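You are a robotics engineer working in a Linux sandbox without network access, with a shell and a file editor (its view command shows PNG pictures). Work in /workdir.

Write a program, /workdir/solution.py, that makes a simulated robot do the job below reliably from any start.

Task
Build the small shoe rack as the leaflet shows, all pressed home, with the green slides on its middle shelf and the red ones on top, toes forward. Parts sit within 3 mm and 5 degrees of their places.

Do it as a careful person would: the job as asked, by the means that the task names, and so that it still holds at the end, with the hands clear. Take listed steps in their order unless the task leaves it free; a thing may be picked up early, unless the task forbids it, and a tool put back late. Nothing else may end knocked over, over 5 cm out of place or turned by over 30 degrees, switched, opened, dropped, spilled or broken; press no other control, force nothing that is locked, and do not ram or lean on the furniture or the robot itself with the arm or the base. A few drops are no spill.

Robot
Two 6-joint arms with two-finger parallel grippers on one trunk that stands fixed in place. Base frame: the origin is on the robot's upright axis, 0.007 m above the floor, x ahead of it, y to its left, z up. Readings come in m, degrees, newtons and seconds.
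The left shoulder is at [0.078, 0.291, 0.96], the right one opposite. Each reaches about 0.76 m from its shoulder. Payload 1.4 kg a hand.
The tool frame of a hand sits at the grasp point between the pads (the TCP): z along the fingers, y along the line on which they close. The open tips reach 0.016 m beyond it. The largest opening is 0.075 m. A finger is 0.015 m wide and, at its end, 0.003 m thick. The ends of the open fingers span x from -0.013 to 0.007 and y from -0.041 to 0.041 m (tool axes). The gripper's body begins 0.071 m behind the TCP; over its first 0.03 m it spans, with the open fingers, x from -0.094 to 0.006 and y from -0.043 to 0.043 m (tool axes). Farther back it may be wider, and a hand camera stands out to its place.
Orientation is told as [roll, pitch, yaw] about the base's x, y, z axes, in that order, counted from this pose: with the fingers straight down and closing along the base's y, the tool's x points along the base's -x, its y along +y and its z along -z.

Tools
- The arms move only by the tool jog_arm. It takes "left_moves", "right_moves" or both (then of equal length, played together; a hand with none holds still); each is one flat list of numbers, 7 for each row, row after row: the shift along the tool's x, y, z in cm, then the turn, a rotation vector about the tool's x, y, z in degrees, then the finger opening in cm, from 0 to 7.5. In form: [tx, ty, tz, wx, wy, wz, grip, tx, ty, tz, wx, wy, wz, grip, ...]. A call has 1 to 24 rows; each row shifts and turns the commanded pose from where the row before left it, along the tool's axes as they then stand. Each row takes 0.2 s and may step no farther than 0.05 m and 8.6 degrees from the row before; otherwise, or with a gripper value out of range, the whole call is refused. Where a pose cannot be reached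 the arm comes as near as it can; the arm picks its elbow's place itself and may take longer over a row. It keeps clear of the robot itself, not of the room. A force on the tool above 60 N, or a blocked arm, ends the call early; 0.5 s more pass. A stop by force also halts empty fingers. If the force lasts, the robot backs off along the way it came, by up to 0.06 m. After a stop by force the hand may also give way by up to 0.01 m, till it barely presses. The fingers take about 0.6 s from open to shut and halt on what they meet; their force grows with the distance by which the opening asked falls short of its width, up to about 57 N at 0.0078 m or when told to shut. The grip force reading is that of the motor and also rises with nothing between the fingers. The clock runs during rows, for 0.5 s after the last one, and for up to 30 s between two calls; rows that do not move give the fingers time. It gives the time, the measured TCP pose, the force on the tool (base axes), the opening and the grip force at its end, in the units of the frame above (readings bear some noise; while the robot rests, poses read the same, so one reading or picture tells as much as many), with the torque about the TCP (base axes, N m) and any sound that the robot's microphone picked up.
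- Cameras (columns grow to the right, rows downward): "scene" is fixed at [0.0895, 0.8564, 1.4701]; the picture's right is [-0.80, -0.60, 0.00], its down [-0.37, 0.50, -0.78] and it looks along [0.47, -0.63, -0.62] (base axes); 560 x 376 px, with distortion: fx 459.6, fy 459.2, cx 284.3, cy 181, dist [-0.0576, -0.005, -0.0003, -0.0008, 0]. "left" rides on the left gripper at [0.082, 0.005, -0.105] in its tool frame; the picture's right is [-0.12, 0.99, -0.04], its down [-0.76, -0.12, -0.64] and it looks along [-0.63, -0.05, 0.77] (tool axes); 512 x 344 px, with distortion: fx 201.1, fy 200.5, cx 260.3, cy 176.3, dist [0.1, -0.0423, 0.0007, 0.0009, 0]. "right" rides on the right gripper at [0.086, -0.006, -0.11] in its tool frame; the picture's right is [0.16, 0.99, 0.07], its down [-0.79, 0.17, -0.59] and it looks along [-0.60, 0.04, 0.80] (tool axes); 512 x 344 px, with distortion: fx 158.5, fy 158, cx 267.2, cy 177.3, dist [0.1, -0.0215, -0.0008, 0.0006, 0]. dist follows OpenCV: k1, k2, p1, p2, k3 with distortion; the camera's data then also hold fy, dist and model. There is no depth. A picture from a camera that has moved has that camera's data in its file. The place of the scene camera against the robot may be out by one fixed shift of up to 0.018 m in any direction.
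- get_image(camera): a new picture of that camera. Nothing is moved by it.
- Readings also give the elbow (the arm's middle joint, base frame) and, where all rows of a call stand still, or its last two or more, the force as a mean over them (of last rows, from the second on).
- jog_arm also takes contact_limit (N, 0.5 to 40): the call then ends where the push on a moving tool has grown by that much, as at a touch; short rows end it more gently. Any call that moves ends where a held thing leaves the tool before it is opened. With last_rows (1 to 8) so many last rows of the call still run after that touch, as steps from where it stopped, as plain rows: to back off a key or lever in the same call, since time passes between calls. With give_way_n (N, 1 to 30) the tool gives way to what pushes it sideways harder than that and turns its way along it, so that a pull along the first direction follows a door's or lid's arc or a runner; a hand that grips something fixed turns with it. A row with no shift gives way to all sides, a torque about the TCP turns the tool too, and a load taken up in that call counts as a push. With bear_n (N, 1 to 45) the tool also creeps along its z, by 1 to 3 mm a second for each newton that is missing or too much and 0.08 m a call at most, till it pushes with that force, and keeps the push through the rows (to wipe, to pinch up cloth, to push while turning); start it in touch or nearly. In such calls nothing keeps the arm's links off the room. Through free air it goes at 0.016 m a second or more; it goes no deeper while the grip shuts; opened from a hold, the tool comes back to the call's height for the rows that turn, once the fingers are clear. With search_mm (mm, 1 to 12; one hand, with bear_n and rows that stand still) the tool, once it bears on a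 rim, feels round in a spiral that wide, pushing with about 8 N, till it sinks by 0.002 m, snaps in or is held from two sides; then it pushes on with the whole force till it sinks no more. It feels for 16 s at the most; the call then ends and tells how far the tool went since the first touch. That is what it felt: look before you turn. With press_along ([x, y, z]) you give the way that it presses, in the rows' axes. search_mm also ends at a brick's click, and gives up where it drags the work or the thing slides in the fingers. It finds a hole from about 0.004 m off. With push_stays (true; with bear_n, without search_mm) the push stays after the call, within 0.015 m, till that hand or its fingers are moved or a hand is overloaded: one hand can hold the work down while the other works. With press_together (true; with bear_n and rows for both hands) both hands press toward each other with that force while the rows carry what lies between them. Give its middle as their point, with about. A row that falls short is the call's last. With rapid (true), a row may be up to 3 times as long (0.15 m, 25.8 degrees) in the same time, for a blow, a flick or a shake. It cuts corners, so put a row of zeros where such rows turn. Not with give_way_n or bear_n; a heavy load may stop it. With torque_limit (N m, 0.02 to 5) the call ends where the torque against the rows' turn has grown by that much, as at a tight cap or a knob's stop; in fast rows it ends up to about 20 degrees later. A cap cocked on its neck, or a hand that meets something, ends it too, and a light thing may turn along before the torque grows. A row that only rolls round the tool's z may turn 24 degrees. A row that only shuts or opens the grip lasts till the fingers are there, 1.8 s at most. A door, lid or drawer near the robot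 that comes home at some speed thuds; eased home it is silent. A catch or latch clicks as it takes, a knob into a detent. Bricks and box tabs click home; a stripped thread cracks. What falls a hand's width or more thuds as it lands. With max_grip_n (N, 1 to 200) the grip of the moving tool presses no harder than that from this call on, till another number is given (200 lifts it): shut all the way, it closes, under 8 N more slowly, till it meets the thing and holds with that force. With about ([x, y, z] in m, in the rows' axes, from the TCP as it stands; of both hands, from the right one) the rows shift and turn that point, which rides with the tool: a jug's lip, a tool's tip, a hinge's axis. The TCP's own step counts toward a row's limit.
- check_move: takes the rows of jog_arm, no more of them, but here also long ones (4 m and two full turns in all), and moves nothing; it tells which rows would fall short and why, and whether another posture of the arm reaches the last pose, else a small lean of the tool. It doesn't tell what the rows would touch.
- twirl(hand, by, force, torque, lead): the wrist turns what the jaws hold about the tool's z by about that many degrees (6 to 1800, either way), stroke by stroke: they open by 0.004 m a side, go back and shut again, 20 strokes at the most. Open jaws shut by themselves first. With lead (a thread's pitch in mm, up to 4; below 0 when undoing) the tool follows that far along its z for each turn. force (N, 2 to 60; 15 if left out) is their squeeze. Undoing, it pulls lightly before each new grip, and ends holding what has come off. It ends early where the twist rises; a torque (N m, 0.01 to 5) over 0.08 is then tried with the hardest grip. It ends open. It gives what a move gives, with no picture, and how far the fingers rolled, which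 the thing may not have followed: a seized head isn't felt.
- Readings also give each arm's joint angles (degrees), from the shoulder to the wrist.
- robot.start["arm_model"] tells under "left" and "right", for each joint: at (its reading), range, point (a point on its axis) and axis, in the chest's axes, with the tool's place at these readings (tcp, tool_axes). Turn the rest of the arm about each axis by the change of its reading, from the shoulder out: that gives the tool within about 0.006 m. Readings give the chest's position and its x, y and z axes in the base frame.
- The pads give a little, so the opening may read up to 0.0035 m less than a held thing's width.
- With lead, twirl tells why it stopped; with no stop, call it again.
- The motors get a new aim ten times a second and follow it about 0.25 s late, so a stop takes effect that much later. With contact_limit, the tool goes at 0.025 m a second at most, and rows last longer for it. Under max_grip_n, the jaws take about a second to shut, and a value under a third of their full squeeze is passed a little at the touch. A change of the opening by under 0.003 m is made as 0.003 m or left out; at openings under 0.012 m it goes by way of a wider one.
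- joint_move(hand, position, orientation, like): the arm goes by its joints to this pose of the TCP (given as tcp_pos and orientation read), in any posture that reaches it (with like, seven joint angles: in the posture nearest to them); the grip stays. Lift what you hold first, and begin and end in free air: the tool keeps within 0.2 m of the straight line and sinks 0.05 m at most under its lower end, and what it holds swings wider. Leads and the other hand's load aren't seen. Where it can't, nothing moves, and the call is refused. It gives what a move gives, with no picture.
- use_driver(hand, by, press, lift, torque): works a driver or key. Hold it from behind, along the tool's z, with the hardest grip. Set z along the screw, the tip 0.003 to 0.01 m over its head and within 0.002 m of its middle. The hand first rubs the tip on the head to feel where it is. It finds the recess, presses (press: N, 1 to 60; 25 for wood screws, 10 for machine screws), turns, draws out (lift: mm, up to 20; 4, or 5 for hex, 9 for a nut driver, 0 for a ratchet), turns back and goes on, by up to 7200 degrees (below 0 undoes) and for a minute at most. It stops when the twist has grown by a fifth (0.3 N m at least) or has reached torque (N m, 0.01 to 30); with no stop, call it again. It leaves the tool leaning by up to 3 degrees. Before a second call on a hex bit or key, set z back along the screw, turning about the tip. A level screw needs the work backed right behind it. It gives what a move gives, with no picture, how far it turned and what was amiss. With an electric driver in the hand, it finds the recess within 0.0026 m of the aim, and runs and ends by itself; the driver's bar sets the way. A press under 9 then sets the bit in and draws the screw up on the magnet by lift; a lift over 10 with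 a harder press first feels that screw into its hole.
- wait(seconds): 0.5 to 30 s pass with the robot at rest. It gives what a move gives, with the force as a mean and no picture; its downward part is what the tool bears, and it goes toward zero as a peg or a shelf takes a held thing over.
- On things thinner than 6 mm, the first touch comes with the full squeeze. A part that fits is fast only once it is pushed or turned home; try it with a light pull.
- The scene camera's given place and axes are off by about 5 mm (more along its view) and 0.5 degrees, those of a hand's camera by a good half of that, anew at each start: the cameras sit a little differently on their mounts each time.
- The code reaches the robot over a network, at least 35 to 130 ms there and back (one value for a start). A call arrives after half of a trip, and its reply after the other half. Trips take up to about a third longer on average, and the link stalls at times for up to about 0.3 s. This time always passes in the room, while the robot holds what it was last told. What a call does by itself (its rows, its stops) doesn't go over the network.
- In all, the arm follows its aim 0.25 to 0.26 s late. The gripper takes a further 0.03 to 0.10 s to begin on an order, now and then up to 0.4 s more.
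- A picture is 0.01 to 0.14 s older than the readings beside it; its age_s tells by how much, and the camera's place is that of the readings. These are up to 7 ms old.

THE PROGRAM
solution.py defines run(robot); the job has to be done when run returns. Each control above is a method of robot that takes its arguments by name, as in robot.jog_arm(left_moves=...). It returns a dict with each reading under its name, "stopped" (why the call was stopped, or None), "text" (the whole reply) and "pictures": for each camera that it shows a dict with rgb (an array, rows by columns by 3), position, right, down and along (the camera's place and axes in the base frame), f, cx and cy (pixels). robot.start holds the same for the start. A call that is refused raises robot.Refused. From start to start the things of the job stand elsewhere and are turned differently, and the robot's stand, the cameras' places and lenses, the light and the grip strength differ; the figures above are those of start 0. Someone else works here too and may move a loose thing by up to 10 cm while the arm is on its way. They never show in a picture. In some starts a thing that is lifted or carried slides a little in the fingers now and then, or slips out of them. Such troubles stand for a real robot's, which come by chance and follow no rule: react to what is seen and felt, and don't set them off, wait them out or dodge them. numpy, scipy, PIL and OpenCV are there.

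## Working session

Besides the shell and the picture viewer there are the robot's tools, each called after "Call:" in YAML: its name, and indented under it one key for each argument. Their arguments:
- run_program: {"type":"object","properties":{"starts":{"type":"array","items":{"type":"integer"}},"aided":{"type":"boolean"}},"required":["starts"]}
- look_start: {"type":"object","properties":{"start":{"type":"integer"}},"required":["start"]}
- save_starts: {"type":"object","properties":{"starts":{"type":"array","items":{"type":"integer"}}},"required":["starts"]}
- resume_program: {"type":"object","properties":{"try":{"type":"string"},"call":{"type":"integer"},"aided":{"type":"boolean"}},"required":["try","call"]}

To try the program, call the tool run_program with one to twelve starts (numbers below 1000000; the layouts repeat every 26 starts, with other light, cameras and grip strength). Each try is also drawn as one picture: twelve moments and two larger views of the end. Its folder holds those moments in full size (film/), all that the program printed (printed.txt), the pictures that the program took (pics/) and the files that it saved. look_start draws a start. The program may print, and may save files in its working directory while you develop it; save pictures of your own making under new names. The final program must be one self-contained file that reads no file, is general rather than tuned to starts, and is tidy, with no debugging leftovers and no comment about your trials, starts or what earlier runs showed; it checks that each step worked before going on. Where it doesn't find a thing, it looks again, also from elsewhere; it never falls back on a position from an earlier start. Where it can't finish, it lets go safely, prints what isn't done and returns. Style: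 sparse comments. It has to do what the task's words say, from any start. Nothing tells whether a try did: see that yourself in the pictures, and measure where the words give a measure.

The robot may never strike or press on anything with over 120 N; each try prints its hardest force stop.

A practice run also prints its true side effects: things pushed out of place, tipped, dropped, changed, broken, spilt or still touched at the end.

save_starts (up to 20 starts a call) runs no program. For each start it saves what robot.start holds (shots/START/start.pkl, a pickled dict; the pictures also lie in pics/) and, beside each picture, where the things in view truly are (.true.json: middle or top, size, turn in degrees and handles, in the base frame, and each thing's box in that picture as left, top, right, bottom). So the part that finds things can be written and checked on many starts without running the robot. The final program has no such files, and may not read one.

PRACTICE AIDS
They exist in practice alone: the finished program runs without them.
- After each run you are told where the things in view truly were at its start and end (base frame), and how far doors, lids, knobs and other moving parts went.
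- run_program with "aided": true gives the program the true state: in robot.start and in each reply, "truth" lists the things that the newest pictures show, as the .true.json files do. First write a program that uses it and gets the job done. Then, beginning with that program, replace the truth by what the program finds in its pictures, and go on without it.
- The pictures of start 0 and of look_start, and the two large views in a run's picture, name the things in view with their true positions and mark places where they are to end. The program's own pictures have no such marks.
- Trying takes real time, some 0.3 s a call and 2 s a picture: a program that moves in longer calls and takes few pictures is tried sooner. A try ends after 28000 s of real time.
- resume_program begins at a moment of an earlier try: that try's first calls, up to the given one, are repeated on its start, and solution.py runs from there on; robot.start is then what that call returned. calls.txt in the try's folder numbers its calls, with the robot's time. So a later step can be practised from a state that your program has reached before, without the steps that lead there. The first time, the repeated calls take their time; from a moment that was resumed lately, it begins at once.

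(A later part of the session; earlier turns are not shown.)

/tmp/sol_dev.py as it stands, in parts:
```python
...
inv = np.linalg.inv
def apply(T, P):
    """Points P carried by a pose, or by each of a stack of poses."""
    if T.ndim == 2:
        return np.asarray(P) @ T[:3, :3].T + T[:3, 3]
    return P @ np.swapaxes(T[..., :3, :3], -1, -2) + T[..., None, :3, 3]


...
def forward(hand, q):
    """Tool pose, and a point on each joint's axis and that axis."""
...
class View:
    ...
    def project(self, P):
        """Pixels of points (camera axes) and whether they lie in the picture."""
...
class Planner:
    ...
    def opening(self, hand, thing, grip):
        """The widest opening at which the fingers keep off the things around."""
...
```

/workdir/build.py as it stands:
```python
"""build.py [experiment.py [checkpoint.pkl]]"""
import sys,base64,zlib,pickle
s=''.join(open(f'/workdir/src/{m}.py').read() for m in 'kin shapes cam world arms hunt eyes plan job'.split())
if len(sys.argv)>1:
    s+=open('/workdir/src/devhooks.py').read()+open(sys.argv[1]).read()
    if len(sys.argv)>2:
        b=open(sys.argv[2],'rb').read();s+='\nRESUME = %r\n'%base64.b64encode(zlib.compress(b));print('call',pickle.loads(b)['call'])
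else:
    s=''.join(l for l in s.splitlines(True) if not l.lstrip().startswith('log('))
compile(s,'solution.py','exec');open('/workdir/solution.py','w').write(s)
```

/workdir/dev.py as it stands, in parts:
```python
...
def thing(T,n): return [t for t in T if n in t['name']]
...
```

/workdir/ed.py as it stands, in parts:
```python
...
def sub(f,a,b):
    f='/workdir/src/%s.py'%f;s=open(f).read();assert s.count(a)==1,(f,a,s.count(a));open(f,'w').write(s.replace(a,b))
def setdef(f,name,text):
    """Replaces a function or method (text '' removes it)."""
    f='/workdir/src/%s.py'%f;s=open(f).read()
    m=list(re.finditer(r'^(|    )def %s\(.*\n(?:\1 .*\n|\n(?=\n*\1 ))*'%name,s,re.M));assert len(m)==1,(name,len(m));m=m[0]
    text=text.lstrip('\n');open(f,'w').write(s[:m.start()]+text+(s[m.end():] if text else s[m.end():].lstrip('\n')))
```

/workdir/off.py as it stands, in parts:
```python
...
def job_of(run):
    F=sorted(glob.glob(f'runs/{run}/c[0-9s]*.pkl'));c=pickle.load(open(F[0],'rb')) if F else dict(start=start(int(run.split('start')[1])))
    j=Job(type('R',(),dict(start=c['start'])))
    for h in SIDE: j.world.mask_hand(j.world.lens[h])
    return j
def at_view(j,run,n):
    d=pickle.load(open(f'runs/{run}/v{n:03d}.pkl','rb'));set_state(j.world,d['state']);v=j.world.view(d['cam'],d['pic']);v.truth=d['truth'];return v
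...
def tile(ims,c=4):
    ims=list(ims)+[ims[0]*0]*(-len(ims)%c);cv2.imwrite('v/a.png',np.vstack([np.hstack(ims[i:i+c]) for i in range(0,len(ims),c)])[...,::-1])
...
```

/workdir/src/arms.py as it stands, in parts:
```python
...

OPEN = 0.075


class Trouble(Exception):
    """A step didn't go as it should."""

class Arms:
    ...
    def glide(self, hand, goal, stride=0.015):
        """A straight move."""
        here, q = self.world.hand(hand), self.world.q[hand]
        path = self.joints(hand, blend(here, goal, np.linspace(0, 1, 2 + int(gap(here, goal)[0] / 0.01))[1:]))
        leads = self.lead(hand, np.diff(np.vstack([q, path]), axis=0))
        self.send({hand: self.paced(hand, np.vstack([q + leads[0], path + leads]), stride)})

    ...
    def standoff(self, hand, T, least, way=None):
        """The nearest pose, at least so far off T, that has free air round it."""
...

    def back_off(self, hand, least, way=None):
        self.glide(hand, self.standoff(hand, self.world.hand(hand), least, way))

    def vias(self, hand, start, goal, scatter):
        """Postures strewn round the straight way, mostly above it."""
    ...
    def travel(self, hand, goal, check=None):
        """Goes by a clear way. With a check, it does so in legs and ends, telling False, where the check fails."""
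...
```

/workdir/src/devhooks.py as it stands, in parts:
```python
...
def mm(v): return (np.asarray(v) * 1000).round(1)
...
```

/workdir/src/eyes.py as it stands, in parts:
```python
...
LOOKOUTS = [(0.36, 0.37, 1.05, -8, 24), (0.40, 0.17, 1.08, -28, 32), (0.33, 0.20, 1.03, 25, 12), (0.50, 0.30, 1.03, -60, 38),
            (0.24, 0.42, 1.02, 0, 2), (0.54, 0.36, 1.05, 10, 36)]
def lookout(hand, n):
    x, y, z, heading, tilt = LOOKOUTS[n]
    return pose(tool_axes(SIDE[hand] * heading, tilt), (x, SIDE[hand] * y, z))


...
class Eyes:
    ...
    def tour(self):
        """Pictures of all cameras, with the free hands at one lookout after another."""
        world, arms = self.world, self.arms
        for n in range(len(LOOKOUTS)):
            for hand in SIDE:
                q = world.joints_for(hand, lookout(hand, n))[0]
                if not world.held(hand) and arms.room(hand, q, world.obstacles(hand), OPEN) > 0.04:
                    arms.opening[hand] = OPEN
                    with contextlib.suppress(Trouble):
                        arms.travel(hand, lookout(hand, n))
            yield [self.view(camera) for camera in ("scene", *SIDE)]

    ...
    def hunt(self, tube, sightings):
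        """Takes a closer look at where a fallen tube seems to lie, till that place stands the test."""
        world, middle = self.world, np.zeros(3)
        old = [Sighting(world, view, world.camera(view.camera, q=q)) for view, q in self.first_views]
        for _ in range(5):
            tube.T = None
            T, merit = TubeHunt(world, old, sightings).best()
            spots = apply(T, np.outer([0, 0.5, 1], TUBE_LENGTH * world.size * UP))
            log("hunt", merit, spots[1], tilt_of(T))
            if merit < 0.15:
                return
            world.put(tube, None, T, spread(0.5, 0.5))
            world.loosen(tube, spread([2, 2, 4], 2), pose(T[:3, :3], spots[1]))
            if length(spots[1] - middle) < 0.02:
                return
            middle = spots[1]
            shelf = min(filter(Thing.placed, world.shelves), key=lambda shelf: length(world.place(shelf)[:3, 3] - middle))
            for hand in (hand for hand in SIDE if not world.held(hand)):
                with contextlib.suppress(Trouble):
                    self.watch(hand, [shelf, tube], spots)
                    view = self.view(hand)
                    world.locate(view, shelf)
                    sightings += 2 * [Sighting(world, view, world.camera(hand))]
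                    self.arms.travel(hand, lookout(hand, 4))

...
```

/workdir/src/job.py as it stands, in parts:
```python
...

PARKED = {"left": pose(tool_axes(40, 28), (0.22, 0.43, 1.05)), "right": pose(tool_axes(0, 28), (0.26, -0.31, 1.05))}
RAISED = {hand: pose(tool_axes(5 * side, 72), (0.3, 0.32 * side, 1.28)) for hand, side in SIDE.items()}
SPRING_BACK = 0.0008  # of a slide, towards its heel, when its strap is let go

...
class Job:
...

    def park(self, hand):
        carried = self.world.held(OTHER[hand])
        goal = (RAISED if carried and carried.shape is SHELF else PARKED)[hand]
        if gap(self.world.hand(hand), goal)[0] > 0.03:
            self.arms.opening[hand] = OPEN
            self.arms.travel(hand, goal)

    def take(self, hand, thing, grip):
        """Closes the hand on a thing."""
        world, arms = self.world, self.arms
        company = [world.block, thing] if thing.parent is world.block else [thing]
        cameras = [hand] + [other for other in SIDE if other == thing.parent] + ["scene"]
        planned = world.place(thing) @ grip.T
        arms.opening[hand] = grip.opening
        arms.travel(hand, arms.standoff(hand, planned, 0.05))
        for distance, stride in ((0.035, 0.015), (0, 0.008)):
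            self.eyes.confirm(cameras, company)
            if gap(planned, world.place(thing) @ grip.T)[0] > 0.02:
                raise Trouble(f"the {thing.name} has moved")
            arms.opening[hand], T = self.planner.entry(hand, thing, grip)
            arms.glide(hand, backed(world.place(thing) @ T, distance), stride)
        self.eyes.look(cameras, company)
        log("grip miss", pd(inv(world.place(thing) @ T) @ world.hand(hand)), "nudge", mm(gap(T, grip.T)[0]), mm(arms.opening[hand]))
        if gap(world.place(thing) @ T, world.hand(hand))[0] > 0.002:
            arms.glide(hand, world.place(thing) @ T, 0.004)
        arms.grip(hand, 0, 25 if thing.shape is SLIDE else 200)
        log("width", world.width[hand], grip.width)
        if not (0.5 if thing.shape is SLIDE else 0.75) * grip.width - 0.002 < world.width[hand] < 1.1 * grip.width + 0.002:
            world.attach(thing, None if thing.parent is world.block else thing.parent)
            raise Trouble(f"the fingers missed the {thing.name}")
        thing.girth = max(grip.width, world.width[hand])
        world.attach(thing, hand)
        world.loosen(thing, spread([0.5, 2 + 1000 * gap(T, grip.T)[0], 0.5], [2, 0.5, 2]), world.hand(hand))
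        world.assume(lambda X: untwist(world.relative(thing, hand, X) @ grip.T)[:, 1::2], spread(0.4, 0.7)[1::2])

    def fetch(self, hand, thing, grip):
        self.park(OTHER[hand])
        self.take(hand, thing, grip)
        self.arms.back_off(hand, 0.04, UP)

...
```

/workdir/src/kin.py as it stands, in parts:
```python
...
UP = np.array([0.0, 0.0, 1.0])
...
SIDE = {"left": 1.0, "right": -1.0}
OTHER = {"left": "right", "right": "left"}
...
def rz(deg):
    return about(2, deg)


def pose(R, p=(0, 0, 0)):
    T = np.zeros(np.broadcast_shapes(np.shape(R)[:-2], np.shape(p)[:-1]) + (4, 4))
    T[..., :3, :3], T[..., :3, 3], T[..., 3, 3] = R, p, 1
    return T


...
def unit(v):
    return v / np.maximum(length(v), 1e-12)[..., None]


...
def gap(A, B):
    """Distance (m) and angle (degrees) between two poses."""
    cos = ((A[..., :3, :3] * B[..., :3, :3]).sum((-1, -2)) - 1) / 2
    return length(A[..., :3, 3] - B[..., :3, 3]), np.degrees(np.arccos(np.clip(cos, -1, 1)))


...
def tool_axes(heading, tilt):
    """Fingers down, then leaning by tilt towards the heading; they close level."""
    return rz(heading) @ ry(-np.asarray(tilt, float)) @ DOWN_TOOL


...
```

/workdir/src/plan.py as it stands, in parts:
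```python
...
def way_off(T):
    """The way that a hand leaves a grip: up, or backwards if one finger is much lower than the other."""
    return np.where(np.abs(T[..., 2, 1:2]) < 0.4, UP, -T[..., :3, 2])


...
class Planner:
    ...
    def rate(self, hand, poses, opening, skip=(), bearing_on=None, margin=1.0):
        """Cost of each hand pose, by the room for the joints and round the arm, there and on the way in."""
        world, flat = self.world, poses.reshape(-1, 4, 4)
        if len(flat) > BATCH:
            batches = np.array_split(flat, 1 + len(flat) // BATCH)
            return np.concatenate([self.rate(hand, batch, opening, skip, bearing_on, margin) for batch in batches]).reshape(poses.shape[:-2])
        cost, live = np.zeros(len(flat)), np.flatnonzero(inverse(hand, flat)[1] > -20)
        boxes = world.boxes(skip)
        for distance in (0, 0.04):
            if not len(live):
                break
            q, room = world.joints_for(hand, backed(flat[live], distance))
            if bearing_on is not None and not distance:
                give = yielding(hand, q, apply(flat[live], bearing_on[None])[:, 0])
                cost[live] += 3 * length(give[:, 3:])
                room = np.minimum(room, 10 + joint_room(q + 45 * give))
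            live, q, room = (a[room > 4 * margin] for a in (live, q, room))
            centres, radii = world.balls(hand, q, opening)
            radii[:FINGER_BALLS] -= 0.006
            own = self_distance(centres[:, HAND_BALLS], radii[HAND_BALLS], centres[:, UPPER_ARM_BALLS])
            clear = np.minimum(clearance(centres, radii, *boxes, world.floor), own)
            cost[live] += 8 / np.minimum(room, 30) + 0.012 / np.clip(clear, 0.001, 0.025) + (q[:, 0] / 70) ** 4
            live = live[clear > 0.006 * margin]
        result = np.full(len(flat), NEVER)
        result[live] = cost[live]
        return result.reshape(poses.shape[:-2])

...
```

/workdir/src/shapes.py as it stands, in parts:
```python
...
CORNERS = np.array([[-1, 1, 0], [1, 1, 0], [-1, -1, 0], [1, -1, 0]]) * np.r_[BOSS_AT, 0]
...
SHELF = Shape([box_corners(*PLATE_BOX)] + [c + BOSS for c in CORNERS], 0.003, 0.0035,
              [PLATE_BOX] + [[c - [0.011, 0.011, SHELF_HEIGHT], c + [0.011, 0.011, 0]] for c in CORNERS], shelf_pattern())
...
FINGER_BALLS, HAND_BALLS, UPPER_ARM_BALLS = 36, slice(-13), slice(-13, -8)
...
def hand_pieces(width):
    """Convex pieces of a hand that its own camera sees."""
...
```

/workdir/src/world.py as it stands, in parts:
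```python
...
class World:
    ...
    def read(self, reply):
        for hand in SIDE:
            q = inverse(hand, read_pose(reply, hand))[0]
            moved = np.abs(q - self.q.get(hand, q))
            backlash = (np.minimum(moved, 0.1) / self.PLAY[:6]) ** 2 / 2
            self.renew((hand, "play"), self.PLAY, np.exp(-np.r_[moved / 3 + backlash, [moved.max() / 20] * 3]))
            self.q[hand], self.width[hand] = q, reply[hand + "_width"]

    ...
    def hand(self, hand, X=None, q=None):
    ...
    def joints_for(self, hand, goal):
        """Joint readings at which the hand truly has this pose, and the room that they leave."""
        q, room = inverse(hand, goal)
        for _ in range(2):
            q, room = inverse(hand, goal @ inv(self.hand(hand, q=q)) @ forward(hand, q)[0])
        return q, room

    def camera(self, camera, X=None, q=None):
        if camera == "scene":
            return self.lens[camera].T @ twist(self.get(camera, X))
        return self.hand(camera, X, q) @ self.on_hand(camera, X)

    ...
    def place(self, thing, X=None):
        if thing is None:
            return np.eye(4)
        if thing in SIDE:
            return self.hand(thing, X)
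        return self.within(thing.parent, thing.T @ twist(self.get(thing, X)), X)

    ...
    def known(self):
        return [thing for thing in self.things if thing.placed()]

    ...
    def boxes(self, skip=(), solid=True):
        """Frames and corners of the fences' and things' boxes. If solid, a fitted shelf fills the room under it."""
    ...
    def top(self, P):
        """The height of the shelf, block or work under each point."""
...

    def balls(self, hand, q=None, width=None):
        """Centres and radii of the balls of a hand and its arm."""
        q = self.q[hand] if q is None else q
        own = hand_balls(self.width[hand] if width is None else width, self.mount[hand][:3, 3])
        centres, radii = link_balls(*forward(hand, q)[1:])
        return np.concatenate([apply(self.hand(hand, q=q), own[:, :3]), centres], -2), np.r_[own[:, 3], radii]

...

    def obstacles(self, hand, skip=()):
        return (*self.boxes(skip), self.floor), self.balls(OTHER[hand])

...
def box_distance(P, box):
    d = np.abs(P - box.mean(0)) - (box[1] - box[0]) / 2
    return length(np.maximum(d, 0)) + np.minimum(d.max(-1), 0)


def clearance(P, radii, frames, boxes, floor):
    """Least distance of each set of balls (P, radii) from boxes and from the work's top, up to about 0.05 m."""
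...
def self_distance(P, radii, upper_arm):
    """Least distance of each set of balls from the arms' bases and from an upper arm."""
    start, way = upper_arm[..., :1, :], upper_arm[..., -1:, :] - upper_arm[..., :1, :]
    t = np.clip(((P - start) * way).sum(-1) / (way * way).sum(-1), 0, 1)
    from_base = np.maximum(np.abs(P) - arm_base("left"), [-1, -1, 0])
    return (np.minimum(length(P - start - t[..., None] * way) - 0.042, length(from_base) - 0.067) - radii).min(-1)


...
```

View /workdir/v/a.png

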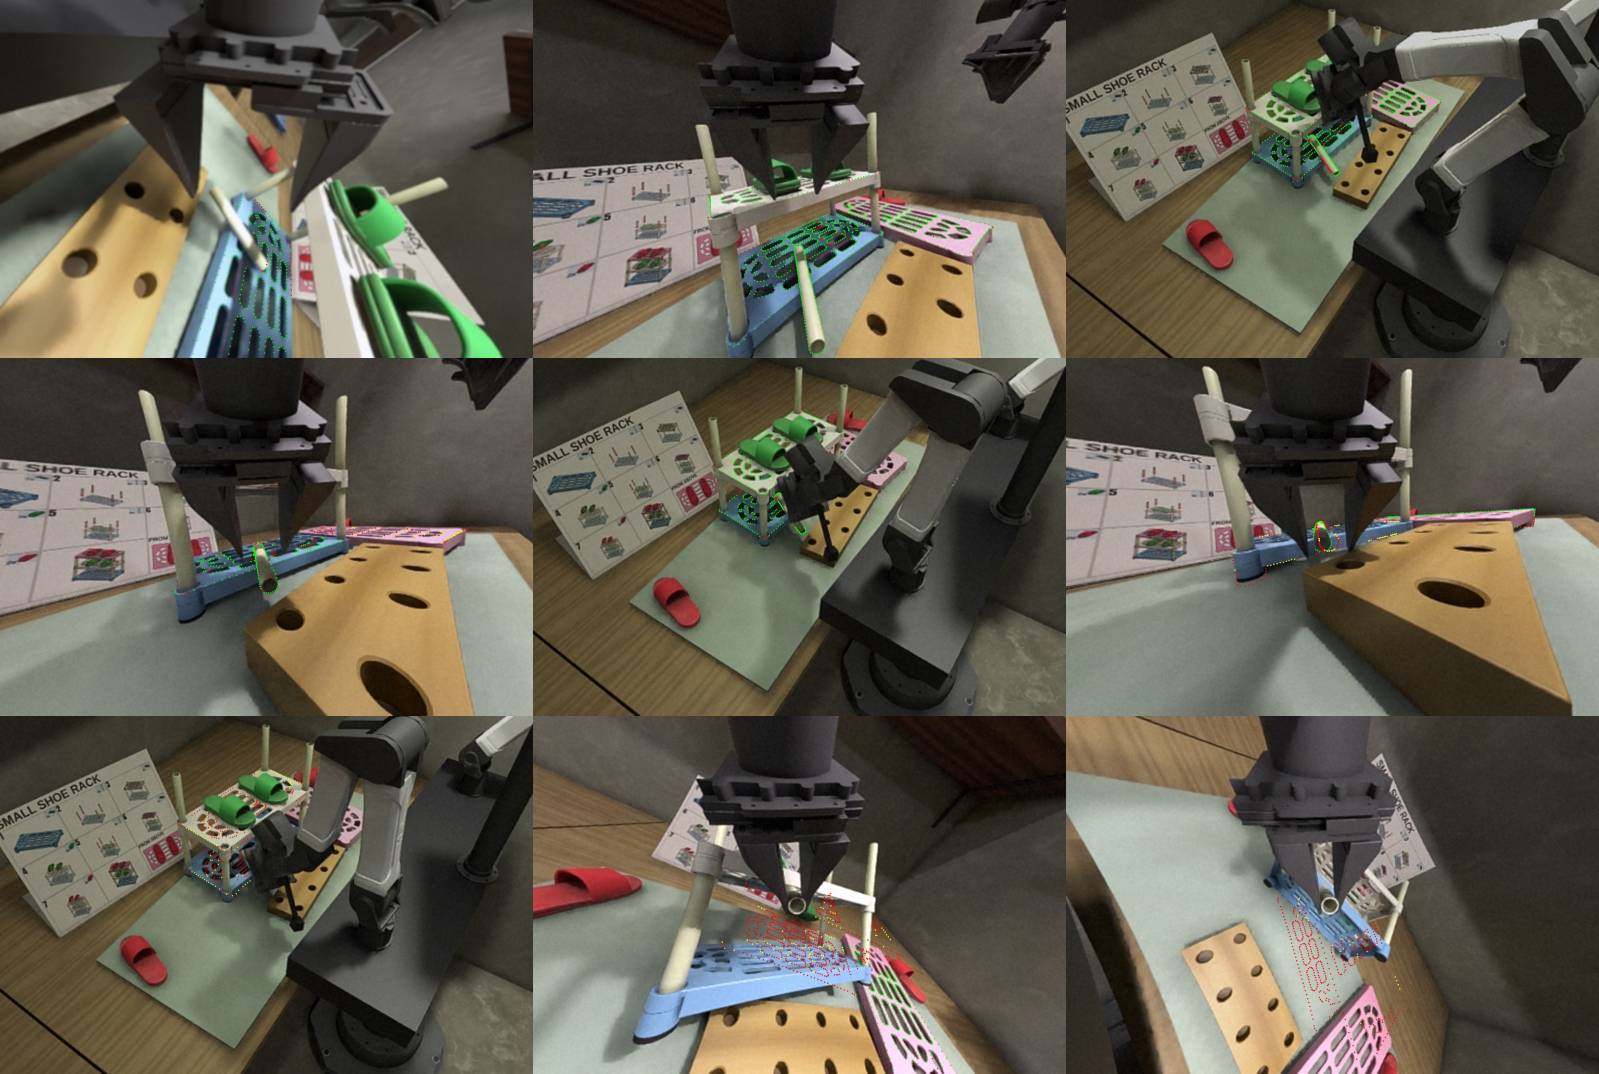

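```bash
cd /workdir && sed -n 95,200p src/kin.py
```

```text
def tilt_of(T):
    return np.degrees(np.arccos(np.clip(T[..., 2, 2], -1, 1)))


def wrap(deg, period=360.0):
    return (deg + period / 2) % period - period / 2


def gap(A, B):
    """Distance (m) and angle (degrees) between two poses."""
    cos = ((A[..., :3, :3] * B[..., :3, :3]).sum((-1, -2)) - 1) / 2
    return length(A[..., :3, 3] - B[..., :3, 3]), np.degrees(np.arccos(np.clip(cos, -1, 1)))


def blend(A, B, t):
    t = np.asarray(t, float)[..., None]
    turn = rotvec(A[:3, :3].T @ B[:3, :3])
    return pose(A[:3, :3] @ rot(turn * t), A[:3, 3] + t * (B[:3, 3] - A[:3, 3]))


def point_motion(P):
    """For each point, the matrix that turns a small twist into its shift."""
    return np.concatenate([np.tile(np.eye(3), (len(P), 1, 1)), np.cross(P[:, None], np.eye(3))], 2)


def tool_axes(heading, tilt):
    """Fingers down, then leaning by tilt towards the heading; they close level."""
    return rz(heading) @ ry(-np.asarray(tilt, float)) @ DOWN_TOOL


def combinations(*values):
    return [a.ravel() for a in np.meshgrid(*values, indexing="ij")]


# ---------------------------------------------------------------- arm geometry

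SHOULDER_Z, UPPER_ARM, WRIST_LINK = 0.96, 0.264, 0.074
FOREARM, FOREARM_BEND = np.hypot(0.245, 0.06), np.arctan2(0.06, 0.245)
TCP_FROM_WRIST = np.array([0.044, 0.0, 0.1663])
JOINT_LOW = np.array([-148.0, -88, 2, -88, -88, -118])
JOINT_HIGH = np.array([148.0, 118, 175, 88, 88, 118])
JOINT_STIFFNESS = np.array([225.0, 225, 240, 13, 11, 10])
LEVEL_TOOL = np.array([[0.0, 0, 1], [0, 1, 0], [-1, 0, 0]])


def arm_base(hand):
    return np.array([0.06, 0.3 * SIDE[hand], SHOULDER_Z])


def bearing(hand, p):
    d = p - arm_base(hand)
    return np.degrees(np.arctan2(d[..., 1], d[..., 0]))


def forward(hand, q):
    """Tool pose, and a point on each joint's axis and that axis."""
    q = np.moveaxis(np.asarray(q, float), -1, 0)
    swing = rz(q[0])
    shoulder = arm_base(hand) + 0.02 * swing[..., 0]
    elbow = shoulder + UPPER_ARM * (swing @ ry(q[1]))[..., 2]
    fore = elbow + swing @ ry(q[1] + q[2] - 90) @ [0.245, 0, 0.06]
    link = swing @ ry(q[1] + q[2] + q[3] - 90)
    wrist = fore + WRIST_LINK * link[..., 0]
    R = link @ rz(q[4]) @ rx(q[5]) @ LEVEL_TOOL
    points = np.stack([shoulder - 0.02 * swing[..., 0], shoulder, elbow, fore, wrist, wrist], -2)
    axes = np.stack([swing[..., 2], swing[..., 1], swing[..., 1], swing[..., 1], link[..., 2], R[..., 2]], -2)
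    return pose(R, wrist + R @ TCP_FROM_WRIST), points, axes


def joint_room(q):
    return np.minimum(q - JOINT_LOW, JOINT_HIGH - q).min(-1)


def effort(change):
    return length(change * [1, 1, 1, 0.6, 0.5, 0.3])


def inverse(hand, T):
    """Joint angles for tool poses and the room (degrees, 1 for 1 mm of reach) that they leave."""
    w = T[..., :3, 3] - T[..., :3, :3] @ TCP_FROM_WRIST - arm_base(hand)
    swing = np.degrees(np.arctan2(w[..., 1], w[..., 0]))
    M = rz(-swing) @ T[..., :3, :3] @ LEVEL_TOOL.T
    pitch = np.arctan2(-M[..., 2, 0], M[..., 0, 0])
    r = length(w[..., :2]) - 0.02 - WRIST_LINK * np.cos(pitch)
    h = w[..., 2] + WRIST_LINK * np.sin(pitch)
    d = np.hypot(r, h)
    bend = np.arccos(np.clip((d * d - UPPER_ARM ** 2 - FOREARM ** 2) / (2 * UPPER_ARM * FOREARM), -1, 1))
    lean = np.arctan2(r, h) - np.arctan2(FOREARM * np.sin(bend), UPPER_ARM + FOREARM * np.cos(bend))
    bend = bend + FOREARM_BEND
    q = np.degrees(np.stack([np.radians(swing), lean, bend, pitch - lean - bend + np.pi / 2,
                             np.arcsin(np.clip(M[..., 1, 0], -1, 1)), np.arctan2(-M[..., 1, 2], M[..., 1, 1])], -1))
    return q, np.minimum(joint_room(q), 1000 * (UPPER_ARM + FOREARM - d))


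def yielding(hand, q, point):
    """How far the joints' aims have to lead them (degrees) for each newton that a point of the hand bears down with."""
    _, joints, axes = forward(hand, q)
    return np.degrees(-np.cross(axes, point[..., None, :] - joints)[..., 2] / JOINT_STIFFNESS)


def read_pose(reply, hand):
    R = Rotation.from_euler("xyz", reply[hand + "_orientation"], degrees=True).as_matrix()
    return pose(R @ DOWN_TOOL, reply[hand + "_tcp_pos"])
```

```bash
cd /workdir && grep -n -B2 -A1 "leant" runs/041_start21/log.txt | grep -v "  view" | cut -c1-150 | head -30; grep -n "leant" runs/032_start70/log.txt | head -3 | cut -c1-150; grep -n "def hand_balls" -B14 -A45 src/shapes.py | cut -c1-190; cat > t30.py <<'EOF'
exec(open('off.py').read())
for run,ts in (('041_start17',(676,706)),):
    M=pickle.load(open(f'runs/{run}/moves.pkl','rb'))
    for m in M:
        if ts[0]<=m[8]<=ts[1]: print(m[0],m[1],round(m[8]),'aim',m[4].round(1),'q',m[5].round(1),m[7], forward(m[0],m[5])[1][2:5].round(3).tolist())
EOF
python t30.py
```

```text
404-[  610 #477] > watch right  
406:[  616 #479] ROBOT None ['the right forearm leant on something, up to 5 N']
407-[  616 #480] hunt 0.316703893704167 [ 0.3769 -0.0184  0.8245] 2.0983882541272183
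408:[  633 #480] ROBOT None ['the right forearm leant on something, up to 6 N']
409-[  633 #481] > take right tube15 tilt 42
410:[  637 #481] ROBOT None ['the right forearm leant on something, up to 5 N']
334:[  520 #394] ROBOT None ['the right upper arm leant on something, up to 7 N']
347:[  534 #407] ROBOT None ['the right upper arm leant on something, up to 27 N']
348:[  536 #408] ROBOT None ['the right upper arm leant on something, up to 14 N']
147-
148-
149-def hand_pieces(width):
150-    """Convex pieces of a hand that its own camera sees."""
151-    pieces = [box_corners((-0.094, -0.052, -0.094), (0.006, 0.052, -0.066)),
152-              box_corners((-0.08, -0.04, -0.16), (-0.004, 0.04, -0.09))]
153-    for side in (1, -1):
154-        y = side * width / 2
155-        cuts = np.array([[[back, y, z], [FINGER_FRONT, y, z], [FINGER_FRONT, y + side * thick, z]]
156-                         for z, back, thick in zip(FINGER_Z, FINGER_BACK, FINGER_THICK)])
157-        pieces += [cuts[:4].reshape(-1, 3), cuts[3:].reshape(-1, 3)]
158-    return pieces
159-
160-
161:def hand_balls(width, camera):
162-    """Balls (x, y, z, radius) that fill a hand."""
163-    balls = []
164-    for z in (0.0135, 0.005, -0.006, -0.019, -0.035, -0.057):
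165-        back, thick = np.interp(z, FINGER_Z, FINGER_BACK), np.interp(z, FINGER_Z, FINGER_THICK)
166-        for x, r in ((FINGER_FRONT - thick / 2, thick / 2), (back / 2, thick / 3), (back + thick / 4, thick / 4)):
167-            balls += [[x, side * (width / 2 + r), z, r + 0.001] for side in (1, -1)]
168-    balls += [[x, y, -0.085, 0.018] for x in (-0.08, -0.044, -0.008) for y in (-0.034, 0, 0.034)]
169-    balls += [[-0.044, 0, z, 0.036] for z in (-0.11, -0.14)]
170-    balls += [[*(camera + [0.006, 0, -0.016]), 0.02]]
171-    balls += [[x, camera[1] / 2, -0.127, 0.01] for x in (0.01, 0.035, 0.06)]
172-    return np.array(balls)
173-
174-
175-def link_balls(joints, axes):
176-    """Centres and radii of balls that fill an arm's links."""
177-    _, shoulder, elbow, fore, wrist, _ = np.moveaxis(joints, -2, 0)
178-    ahead, motor = unit(fore - elbow), 0.06 * axes[..., 4, :]
179-    crook = elbow + 0.045 * ahead + 0.05 * np.cross(ahead, axes[..., 1, :])
180-    centres = [shoulder + t * (elbow - shoulder) for t in (0.2, 0.4, 0.6, 0.8, 1)]
181-    centres += [crook + t * (fore - crook) for t in (0, 0.25, 0.5, 0.75, 1)]
182-    centres += [wrist, wrist + motor, (fore + wrist) / 2 + motor]
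183-    return np.stack(centres, -2), np.array([0.046] * 7 + [0.04] * 6)
left send 676 aim [27.5 -5.4 99.7 81.4  0.7 27. ] q [26.7 -5.6 99.4 81.5  1.1 25.7] [-0.3 -0.1 -0.2] [[0.055, 0.297, 1.223], [0.277, 0.409, 1.266], [0.282, 0.412, 1.192]]
right send 681 aim [ 75.1  45.8  74.8  31.6 -38.3 -31.9] q [ 75.   46.1  74.8  31.8 -37.8 -31.3] [ 0.6 -2.4 -0.9] [[0.114, -0.097, 1.143], [0.177, 0.136, 1.069], [0.185, 0.169, 1.003]]
right send 689 aim [-30.2  -4.6 100.   85.5   1.1 -29.2] q [-28.   -4.3  99.6  84.9   0.8 -28.6] [6.4 9.2 1.6] [[0.06, -0.3, 1.223], [0.28, -0.417, 1.26], [0.28, -0.417, 1.186]]
right send 705 aim [ -5.4 -28.6 112.   70.4   2.1  -3. ] q [ -4.9 -28.4 112.1  70.6   1.6  -3. ] [ 0.9 -0.2  1. ] [[-0.045, -0.291, 1.192], [0.191, -0.311, 1.279], [0.223, -0.314, 1.212]]
```

```bash
cd /workdir && cat > t30.py <<'EOF'
exec(open('off.py').read())
run='041_start17';j=job_of(run);w=j.world;ims=[]
for n in (254,256,258):
    v=at_view(j,run,n);c,r=w.balls('left');cr=w.shelves[1]
    d=box_distance(apply(inv(w.place(cr)),c),SHELF.boxes[0]*w.size)-r
    print(n,w.q['left'].round(1),mm(d.min()),d.argmin(),len(d),apply(inv(w.place(cr)),c[d.argmin()]).round(3))
    im=cv2.resize(v.rgb,None,fx=4,fy=4,interpolation=cv2.INTER_CUBIC);im=np.uint8(255*(im/255)**.6);C=apply(inv(w.camera('scene')),c);uv=v.project(C)[0]
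    for u,rr,z in list(zip(uv,r,C[:,2]))[36:]: cv2.circle(im,tuple(int(a) for a in (u+.5)*4),int(4*460*rr/z),(255,0,255),1)
    ims.append(im[100:1100,850:1500])
tile(ims,3)
M=pickle.load(open(f'runs/{run}/moves.pkl','rb'))
for m in M:
    if 706<=m[8]<=725: print(m[0],round(m[8]),'aim',m[4].round(1),'q',m[5].round(1),m[7],forward(m[0],m[5])[0][:3,3].round(3))
EOF
python t30.py
```

```text
254 [ -4.3 -29.7 143.1  22.7 -13.7  16.5] 29.3 2 64 [-0.093 -0.101  0.017]
256 [ -4.6  -9.3 162.4 -16.8 -13.5  15.5] 19.6 38 64 [-0.108 -0.103  0.025]
258 [ -4.6   5.1 166.1 -35.2 -13.7  15.2] 11.5 38 64 [-0.108 -0.104 -0.013]
left 708 aim [ -3.9 -29.4 142.7  22.2 -14.5  16. ] q [ -4.3 -29.7 143.1  22.7 -13.7  16.5] [1.7 0.5 1.8] [0.33  0.252 0.946]
left 711 aim [ -4.4  -9.5 162.5 -17.3 -13.9  14.7] q [ -4.6  -9.3 162.4 -16.8 -13.5  15.5] [ 0.  -0.4  2.1] [0.333 0.25  0.828]
left 714 aim [ -4.1   4.3 165.9 -34.8 -14.3  14.8] q [ -4.6   5.1 166.1 -35.2 -13.7  15.2] [-0.6 -0.6  1.7] [0.332 0.25  0.789]
left 717 aim [ -1.7   4.4 164.2 -32.  -17.1  18.7] q [ -2.5   4.4 164.3 -32.  -16.1  18. ] [0.2 0.2 0.6] [0.338 0.255 0.793]
left 718 aim [ -1.7   4.4 164.2 -32.  -17.1  18.7] q [ -2.5   4.4 164.3 -32.  -16.1  18. ] [-1.1 -0.9  1.1] [0.338 0.255 0.793]
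left 722 aim [ -2.  -27.9 139.7  24.7 -16.4  18.2] q [ -2.5 -27.4 140.5  28.3 -15.   18.1] [ 1.3 -0.1 -8.5] [0.322 0.259 0.941]
left 724 aim [ 11.3 -18.7 126.5  48.7 -27.7 -10.3] q [ 10.7 -18.6 126.9  49.1 -25.7  -9.9] [-0.6 -1.3 -3.2] [0.303 0.266 0.97 ]
```

View /workdir/v/a.png

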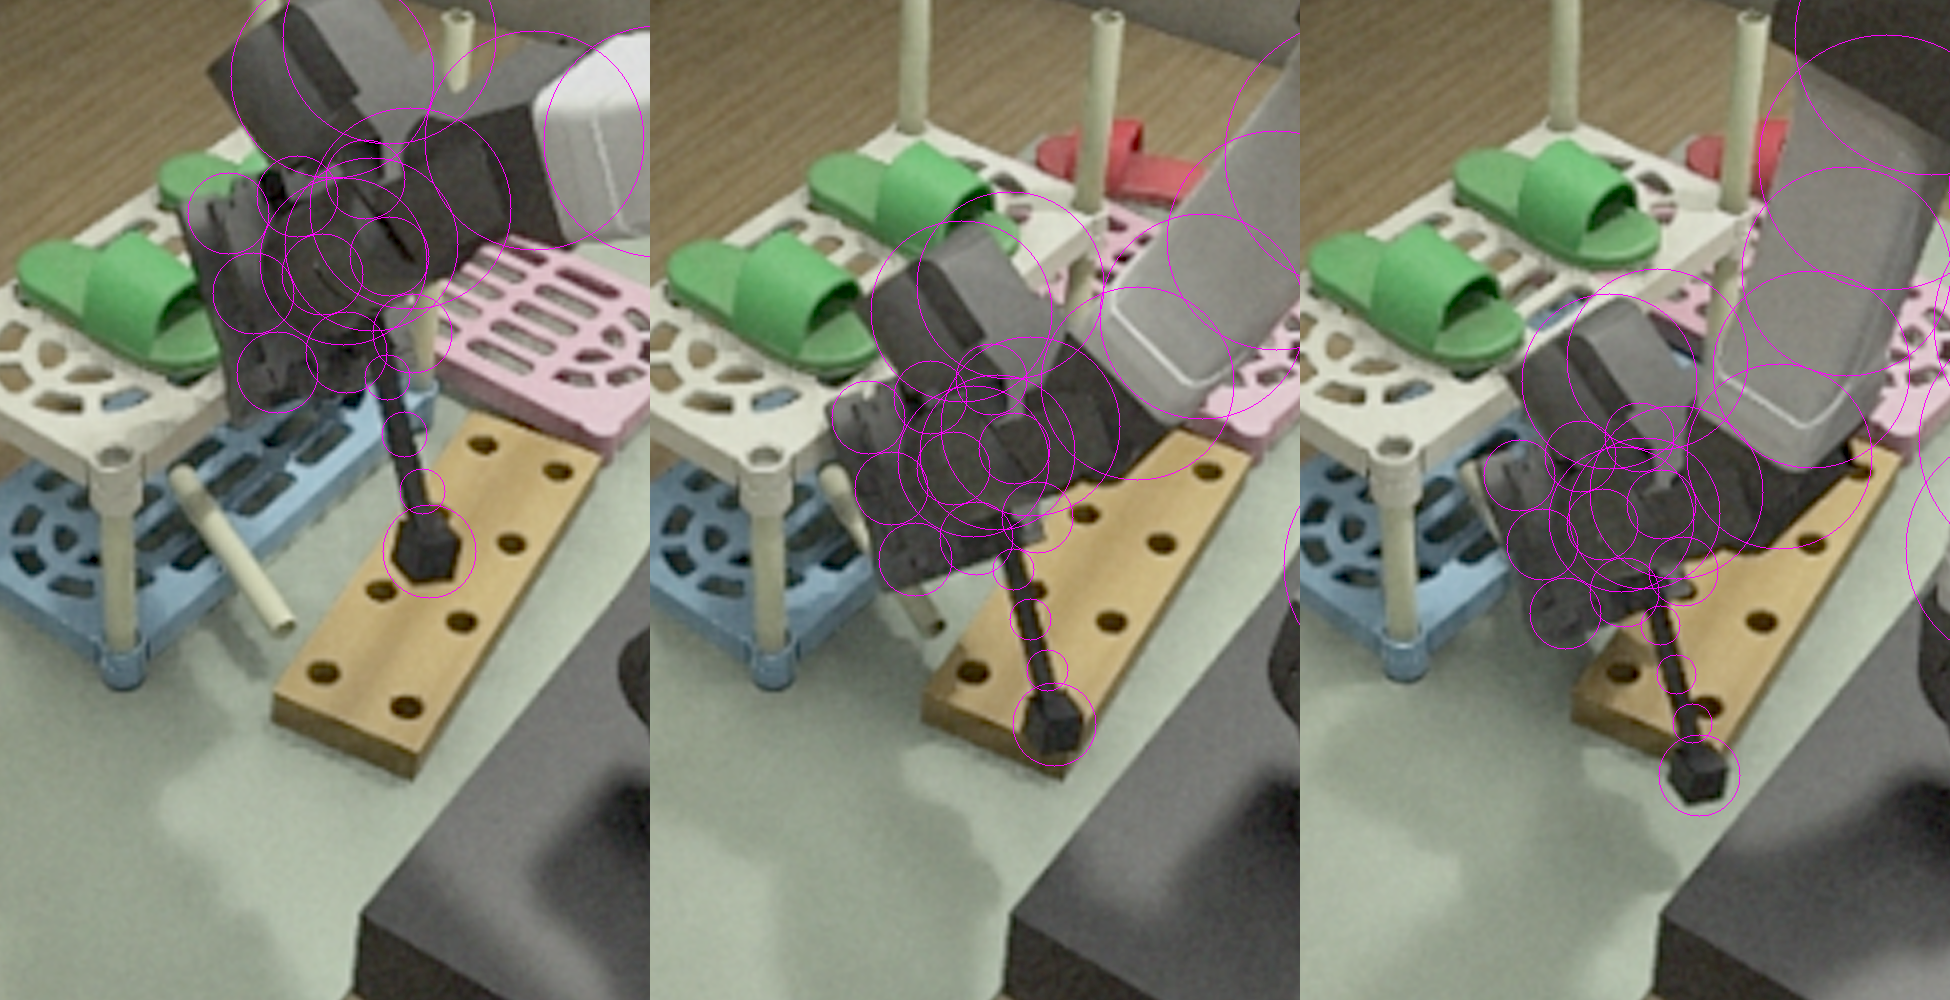

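```bash
cd /workdir && grep -n "^FINGER\|^HAND_BALLS\|^UPPER_ARM_B\|^SHELF\|^TUBE\|^STOREY\|^CORNERS\|^SLIDE" src/shapes.py | cut -c1-200; cat > t30.py <<'EOF'
exec(open('off.py').read())
run='041_start17';j=job_of(run);w=j.world
at_view(j,run,258);q=w.q['left'].copy();v=at_view(j,run,256);cr=w.shelves[1]
print(SHELF.boxes, w.size)
c,r=w.balls('left',q)
for t in w.known():
    for b in t.shape.boxes:
        d=box_distance(apply(inv(w.place(t)),c),b*w.size)-r
        P=apply(w.hand('left',q=q),np.vstack(hand_pieces(.04)));e=box_distance(apply(inv(w.place(t)),P),b*w.size)
        if d.min()<.03: print(t.name,mm(d.min()),d.argmin(),mm(e.min()),np.vstack(hand_pieces(.04))[e.argmin()])
for n in (254,256,258):
    v=at_view(j,run,n);print([(u['name'][6:11],u['centre'],u['yaw']) for u in v.truth if 'cream' in u['name'] or 'blue' in u['name']],w.place(cr)[:3,3])
EOF
python t30.py
```

```text
5:SHELF_HALF, SHELF_HEIGHT, PLATE, SKIRT = np.array([0.1476, 0.0726]), 0.030, 0.004, 0.017
7:CORNERS = np.array([[-1, 1, 0], [1, 1, 0], [-1, -1, 0], [1, -1, 0]]) * np.r_[BOSS_AT, 0]
10:TUBE_RADIUS, TUBE_LENGTH = 0.008, 0.127
11:STOREY = TUBE_LENGTH + SHELF_HEIGHT - 2 * SOCKET_DEPTH
14:SLIDE_HALF, SLIDE_WIDTH, SLIDE_HEIGHT, SOLE, STRAP = 0.0675, 0.056, 0.0505, 0.015, (-0.0038, 0.0376)
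15:SLIDE_AT, SLIDE_SPOTS = 0.056, np.array([[-0.03, 0, 0], [0.03, 0, 0]])
118:SHELF = Shape([box_corners(*PLATE_BOX)] + [c + BOSS for c in CORNERS], 0.003, 0.0035,
120:TUBE = Shape([np.vstack([ring(TUBE_RADIUS, 0), ring(TUBE_RADIUS, TUBE_LENGTH)])], 0.002, 0.002,
123:SLIDE = Shape(slide_pieces(), 0.0025, 0.005, [[[-SLIDE_HALF, -0.022, 0], [SLIDE_HALF, 0.022, SOLE]],
128:FINGER_Z = np.array([-0.072, -0.056, -0.040, -0.020, -0.008, 0.0, 0.007, 0.013, 0.016])
129:FINGER_BACK = np.array([-0.068, -0.056, -0.0437, -0.0304, -0.023, -0.0178, -0.0114, -0.0059, -0.002])
130:FINGER_THICK = np.array([0.029, 0.028, 0.0198, 0.0111, 0.0069, 0.0057, 0.0045, 0.0034, 0.003])
131:FINGER_FRONT = 0.005
132:FINGERTIP = np.array([0.003, 0, 0.016])
133:FINGER_GAP = np.array([[x, 0, z] for z, back in zip(FINGER_Z[::2], FINGER_BACK[::2]) for x in (back, FINGER_FRONT)])
134:FINGER_BALLS, HAND_BALLS, UPPER_ARM_BALLS = 36, slice(-13), slice(-13, -8)
[[[-0.1476 -0.0726 -0.017 ]
  [ 0.1476  0.0726  0.    ]]

 [[-0.1486  0.0515 -0.03  ]
  [-0.1266  0.0735  0.    ]]

 [[ 0.1266  0.0515 -0.03  ]
  [ 0.1486  0.0735  0.    ]]

 [[-0.1486 -0.0735 -0.03  ]
  [-0.1266 -0.0515  0.    ]]

 [[ 0.1266 -0.0735 -0.03  ]
  [ 0.1486 -0.0515  0.    ]]] 1.0220362157841758
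cream shelf 11.5 38 0.9 [-0.094  0.052 -0.066]
cream shelf 17.6 38 14.3 [-0.094  0.052 -0.066]
blue shelf 21.3 4 22.8 [-0.0059  0.02    0.013 ]
tube block 6.7 13 6.4 [ 0.005  -0.0257  0.    ]
tube 22.8 38 18.3 [-0.094  0.052 -0.066]
tube 10.4 13 11.4 [ 0.005 -0.02  -0.008]
[('blue ', [0.446, 0.167, 0.763], -93.0), ('cream', [0.446, 0.167, 0.896], -93.0)] [0.4403 0.1767 0.9112]
[('blue ', [0.446, 0.167, 0.763], -93.0), ('cream', [0.446, 0.167, 0.896], -93.0)] [0.4401 0.1767 0.9114]
[('blue ', [0.453, 0.167, 0.763], -95.0), ('cream', [0.453, 0.167, 0.896], -95.0)] [0.4401 0.1768 0.9116]
```

```bash
cd /workdir && cp -r src old/src9 && cat ed.py && cat > e.py <<'EOF'
from ed import *
sub('shapes','''    balls += [[-0.044, 0, z, 0.036] for z in (-0.11, -0.14)]
''','''    balls += [[-0.087, y, -0.075, 0.011] for y in (-0.045, 0.045)]
    balls += [[-0.044, 0, z, 0.036] for z in (-0.11, -0.14)]
''')
sub('plan','''            radii[:FINGER_BALLS] -= 0.006
            own = self_distance(centres[:, HAND_BALLS], radii[HAND_BALLS], centres[:, UPPER_ARM_BALLS])
            clear = np.minimum(clearance(centres, radii, *boxes, world.floor), own)
            cost[live] += 8 / np.minimum(room, 30) + 0.012 / np.clip(clear, 0.001, 0.025) + (q[:, 0] / 70) ** 4
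''','''            fingers, body = (clearance(centres[:, part], radii[part], *boxes, world.floor) for part in np.s_[:FINGER_BALLS, FINGER_BALLS:])
            own = self_distance(centres[:, HAND_BALLS], radii[HAND_BALLS], centres[:, UPPER_ARM_BALLS])
            clear = np.min([fingers + 0.006, body, own], 0)
            cost[live] += 0.012 / np.clip(clear, 0.001, 0.025) + 150 * np.maximum(0.018 - body, 0)
            cost[live] += 8 / np.minimum(room, 30) + (q[:, 0] / 70) ** 4
''')
setdef('arms','standoff','''    def standoff(self, hand, T, least, ways=None):
        """The nearest pose, at least so far off T along one of the ways, that has free air round it."""
        world, steps = self.world, np.arange(17)
        poses = pose(T[:3, :3], T[:3, 3] + np.atleast_2d(way_off(T) if ways is None else ways)[:, None] * steps[:, None] / 100)
        q, room = world.joints_for(hand, poses)
        width = max(self.opening[hand], world.width[hand])
        clear, passage = (self.room(hand, q, world.obstacles(hand, [world.held(hand)], solid), width) for solid in (True, False))
        cut_off = np.minimum.accumulate(passage, 1) < min(passage[0, 0], 0) - (0.008 if len(poses) == 1 else 0.001)
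        beyond_reach = (np.minimum.accumulate(room, 1) < 1) & (steps > 0)
        merit = np.minimum(clear, 0.02) + np.minimum(steps - 100 * least, 0) - 0.5 * cut_off - 99 * beyond_reach - steps / 1e6
        return poses.reshape(-1, 4, 4)[merit.argmax()]
''')
setdef('arms','back_off','''    def back_off(self, hand, least, way=None):
        held = self.world.held(hand)
        self.glide(hand, self.standoff(hand, self.world.hand(hand), least, ASLANT if held and self.world.roofed(held) else way))
''')
sub('arms','''OPEN = 0.075
''','''OPEN = 0.075
ASLANT = rz(np.arange(0, 360, 15)) @ unit(np.array([1, 0, 0.5]))
PARKED = {"left": pose(tool_axes(40, 28), (0.22, 0.43, 1.05)), "right": pose(tool_axes(0, 28), (0.26, -0.31, 1.05))}
RAISED = {hand: pose(tool_axes(5 * side, 72), (0.3, 0.32 * side, 1.28)) for hand, side in SIDE.items()}
''')
sub('job','''PARKED = {"left": pose(tool_axes(40, 28), (0.22, 0.43, 1.05)), "right": pose(tool_axes(0, 28), (0.26, -0.31, 1.05))}
RAISED = {hand: pose(tool_axes(5 * side, 72), (0.3, 0.32 * side, 1.28)) for hand, side in SIDE.items()}
''','')
sub('job','''    def park(self, hand):
        carried = self.world.held(OTHER[hand])
        goal = (RAISED if carried and carried.shape is SHELF else PARKED)[hand]
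        if gap(self.world.hand(hand), goal)[0] > 0.03:
            self.arms.opening[hand] = OPEN
            self.arms.travel(hand, goal)

''','')
s=open('src/job.py').read().replace('self.park(','self.arms.park(');open('src/job.py','w').write(s)
open('src/arms.py','a').write('''
    def park(self, hand):
        carried = self.world.held(OTHER[hand])
        goal = (RAISED if carried and carried.shape is SHELF else PARKED)[hand]
        if gap(self.world.hand(hand), goal)[0] > 0.03:
            self.opening[hand] = OPEN
            self.travel(hand, goal)
''')
sub('eyes','self.arms.travel(hand, lookout(hand, 4))','self.arms.park(hand)')
sub('world','''    def obstacles(self, hand, skip=()):
        return (*self.boxes(skip), self.floor), self.balls(OTHER[hand])''','''    def obstacles(self, hand, skip=(), solid=True):
        return (*self.boxes(skip, solid), self.floor), self.balls(OTHER[hand])''')
sub('world','''    def balls(self, hand, q=None, width=None):''','''    def roofed(self, thing):
        """Whether part of a thing lies under a shelf, or nearly."""
        P = apply(self.place(thing), thing.shape.points * self.size) + 0.15 * CORNERS[:, None]
        return (self.top(P + UP) > P[..., 2] + 0.05).any()

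    def balls(self, hand, q=None, width=None):''')
sub('eyes','''                if not world.held(hand) and arms.room(hand, q, world.obstacles(hand), OPEN) > 0.04:''','''                outmost = max((SIDE[hand] * world.place(thing)[1, 3] for thing in world.known()), default=1)
                risky = n > 2 and world.ground is None and LOOKOUTS[n][1] > outmost + 0.08  # a wall may stand beyond the things
                if not risky and not world.held(hand) and arms.room(hand, q, world.obstacles(hand), OPEN) > 0.04:''')
EOF
python e.py && python build.py x5.py && grep -n "def pose" -A10 src/kin.py; for s in 2 14 19 21 24; do echo == $s; grep "DROPPED\|TROUBLE\|hunt [0-9]\|> hand_over\|after pressing" runs/041_start$s/log.txt | cut -c1-110; done
```

```text
import re
def sub(f,a,b):
    f='/workdir/src/%s.py'%f;s=open(f).read();assert s.count(a)==1,(f,a,s.count(a));open(f,'w').write(s.replace(a,b))
def setdef(f,name,text):
    """Replaces a function or method (text '' removes it)."""
    f='/workdir/src/%s.py'%f;s=open(f).read()
    m=list(re.finditer(r'^(|    )def %s\(.*\n(?:\1 .*\n|\n(?=\n*\1 ))*'%name,s,re.M));assert len(m)==1,(name,len(m));m=m[0]
    text=text.lstrip('\n');open(f,'w').write(s[:m.start()]+text+(s[m.end():] if text else s[m.end():].lstrip('\n')))
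51:def pose(R, p=(0, 0, 0)):
52-    T = np.zeros(np.broadcast_shapes(np.shape(R)[:-2], np.shape(p)[:-1]) + (4, 4))
53-    T[..., :3, :3], T[..., :3, 3], T[..., 3, 3] = R, p, 1
54-    return T
55-
56-
57-def shift(x=0.0, y=0.0, z=0.0):
58-    return pose(np.eye(3), np.stack(np.broadcast_arrays(x, y, z), -1))
59-
60-
61-def twist(x):
== 2
[  221 #160] DROPPED tube [ 0.4483 -0.1056  1.0316]
[  221 #160] TROUBLE test drop
[  268 #194] hunt 0.4983104098419755 [ 0.4252 -0.1312  0.7848] 90.53534644866203
[  299 #200] hunt 0.5141861085109345 [ 0.4236 -0.1325  0.7859] 89.96490178267304
[  377 #249] after pressing [[0.5 4.1 1.1]]
[  380 #250] TROUBLE the tube isn't in its socket
[  422 #286] after pressing [[0.  3.3 0.6]]
[  424 #287] TROUBLE the tube isn't in its socket
[  498 #347] > hand_over left 
[  650 #464] TROUBLE the green slide lies off its place
[ 1039 #762] > hand_over right 
[ 1270 #918] DROPPED red slide [0.5591 0.2993 0.922 ]
[ 1270 #918] TROUBLE test drop
== 14
[  461 #340] DROPPED green slide [ 0.4013 -0.4588  0.8259]
[  461 #340] TROUBLE test drop
[  768 #566] DROPPED tube [ 0.4617 -0.3256  1.0732]
[  768 #566] TROUBLE test drop
[  811 #599] hunt 0.245380440210094 [ 0.4619 -0.0448  0.9803] 4.731501199794544
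[  839 #605] hunt 0.2695157206430817 [ 0.3484 -0.2183  0.7907] 95.65262502180339
[  877 #612] hunt 0.2807820619156122 [ 0.4406 -0.2806  0.8406] 3.205577250272952
[  910 #618] hunt 0.3171281242836442 [ 0.4412 -0.2807  0.8426] 3.73359303708956
[ 1003 #680] > hand_over left 
[ 1159 #805] TROUBLE the red slide lies off its place
== 19
[  426 #311] TROUBLE the green slide lies off its place
[  636 #467] after pressing [[-0.1 -1.3  1.8]]
[  806 #587] DROPPED tube [ 0.3646 -0.1506  1.0137]
[  806 #587] TROUBLE test drop
[  846 #619] hunt 0.2169458233317262 [ 0.3428 -0.2133  0.7795] 86.07048967039819
[  878 #625] hunt 0.21940464038601354 [ 0.3431 -0.2136  0.7804] 85.93669829195116
[  999 #709] > hand_over right 
[ 1196 #846] DROPPED red slide [0.4741 0.1907 0.7697]
[ 1196 #846] TROUBLE test drop
== 21
[  561 #446] DROPPED tube [ 0.4087 -0.0228  1.0485]
[  561 #446] TROUBLE test drop
[  588 #474] hunt 0.24790278301464128 [ 0.3768 -0.0187  0.8262] 2.7837723591500008
[  616 #480] hunt 0.316703893704167 [ 0.3769 -0.0184  0.8245] 2.0983882541272183
[  750 #576] > hand_over right 
[  874 #676] TROUBLE the red slide isn't seen where it should be
[  909 #697] DROPPED red slide [ 0.3817 -0.2528  0.8036]
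[  909 #697] TROUBLE test drop
== 24
[  210 #159] DROPPED tube [0.4089 0.26   0.9152]
[  210 #159] TROUBLE test drop
[  740 #565] > hand_over right 
[  844 #640] TROUBLE the red slide has moved
[  881 #663] DROPPED red slide [0.3871 0.5107 0.8157]
[  881 #663] TROUBLE test drop
```

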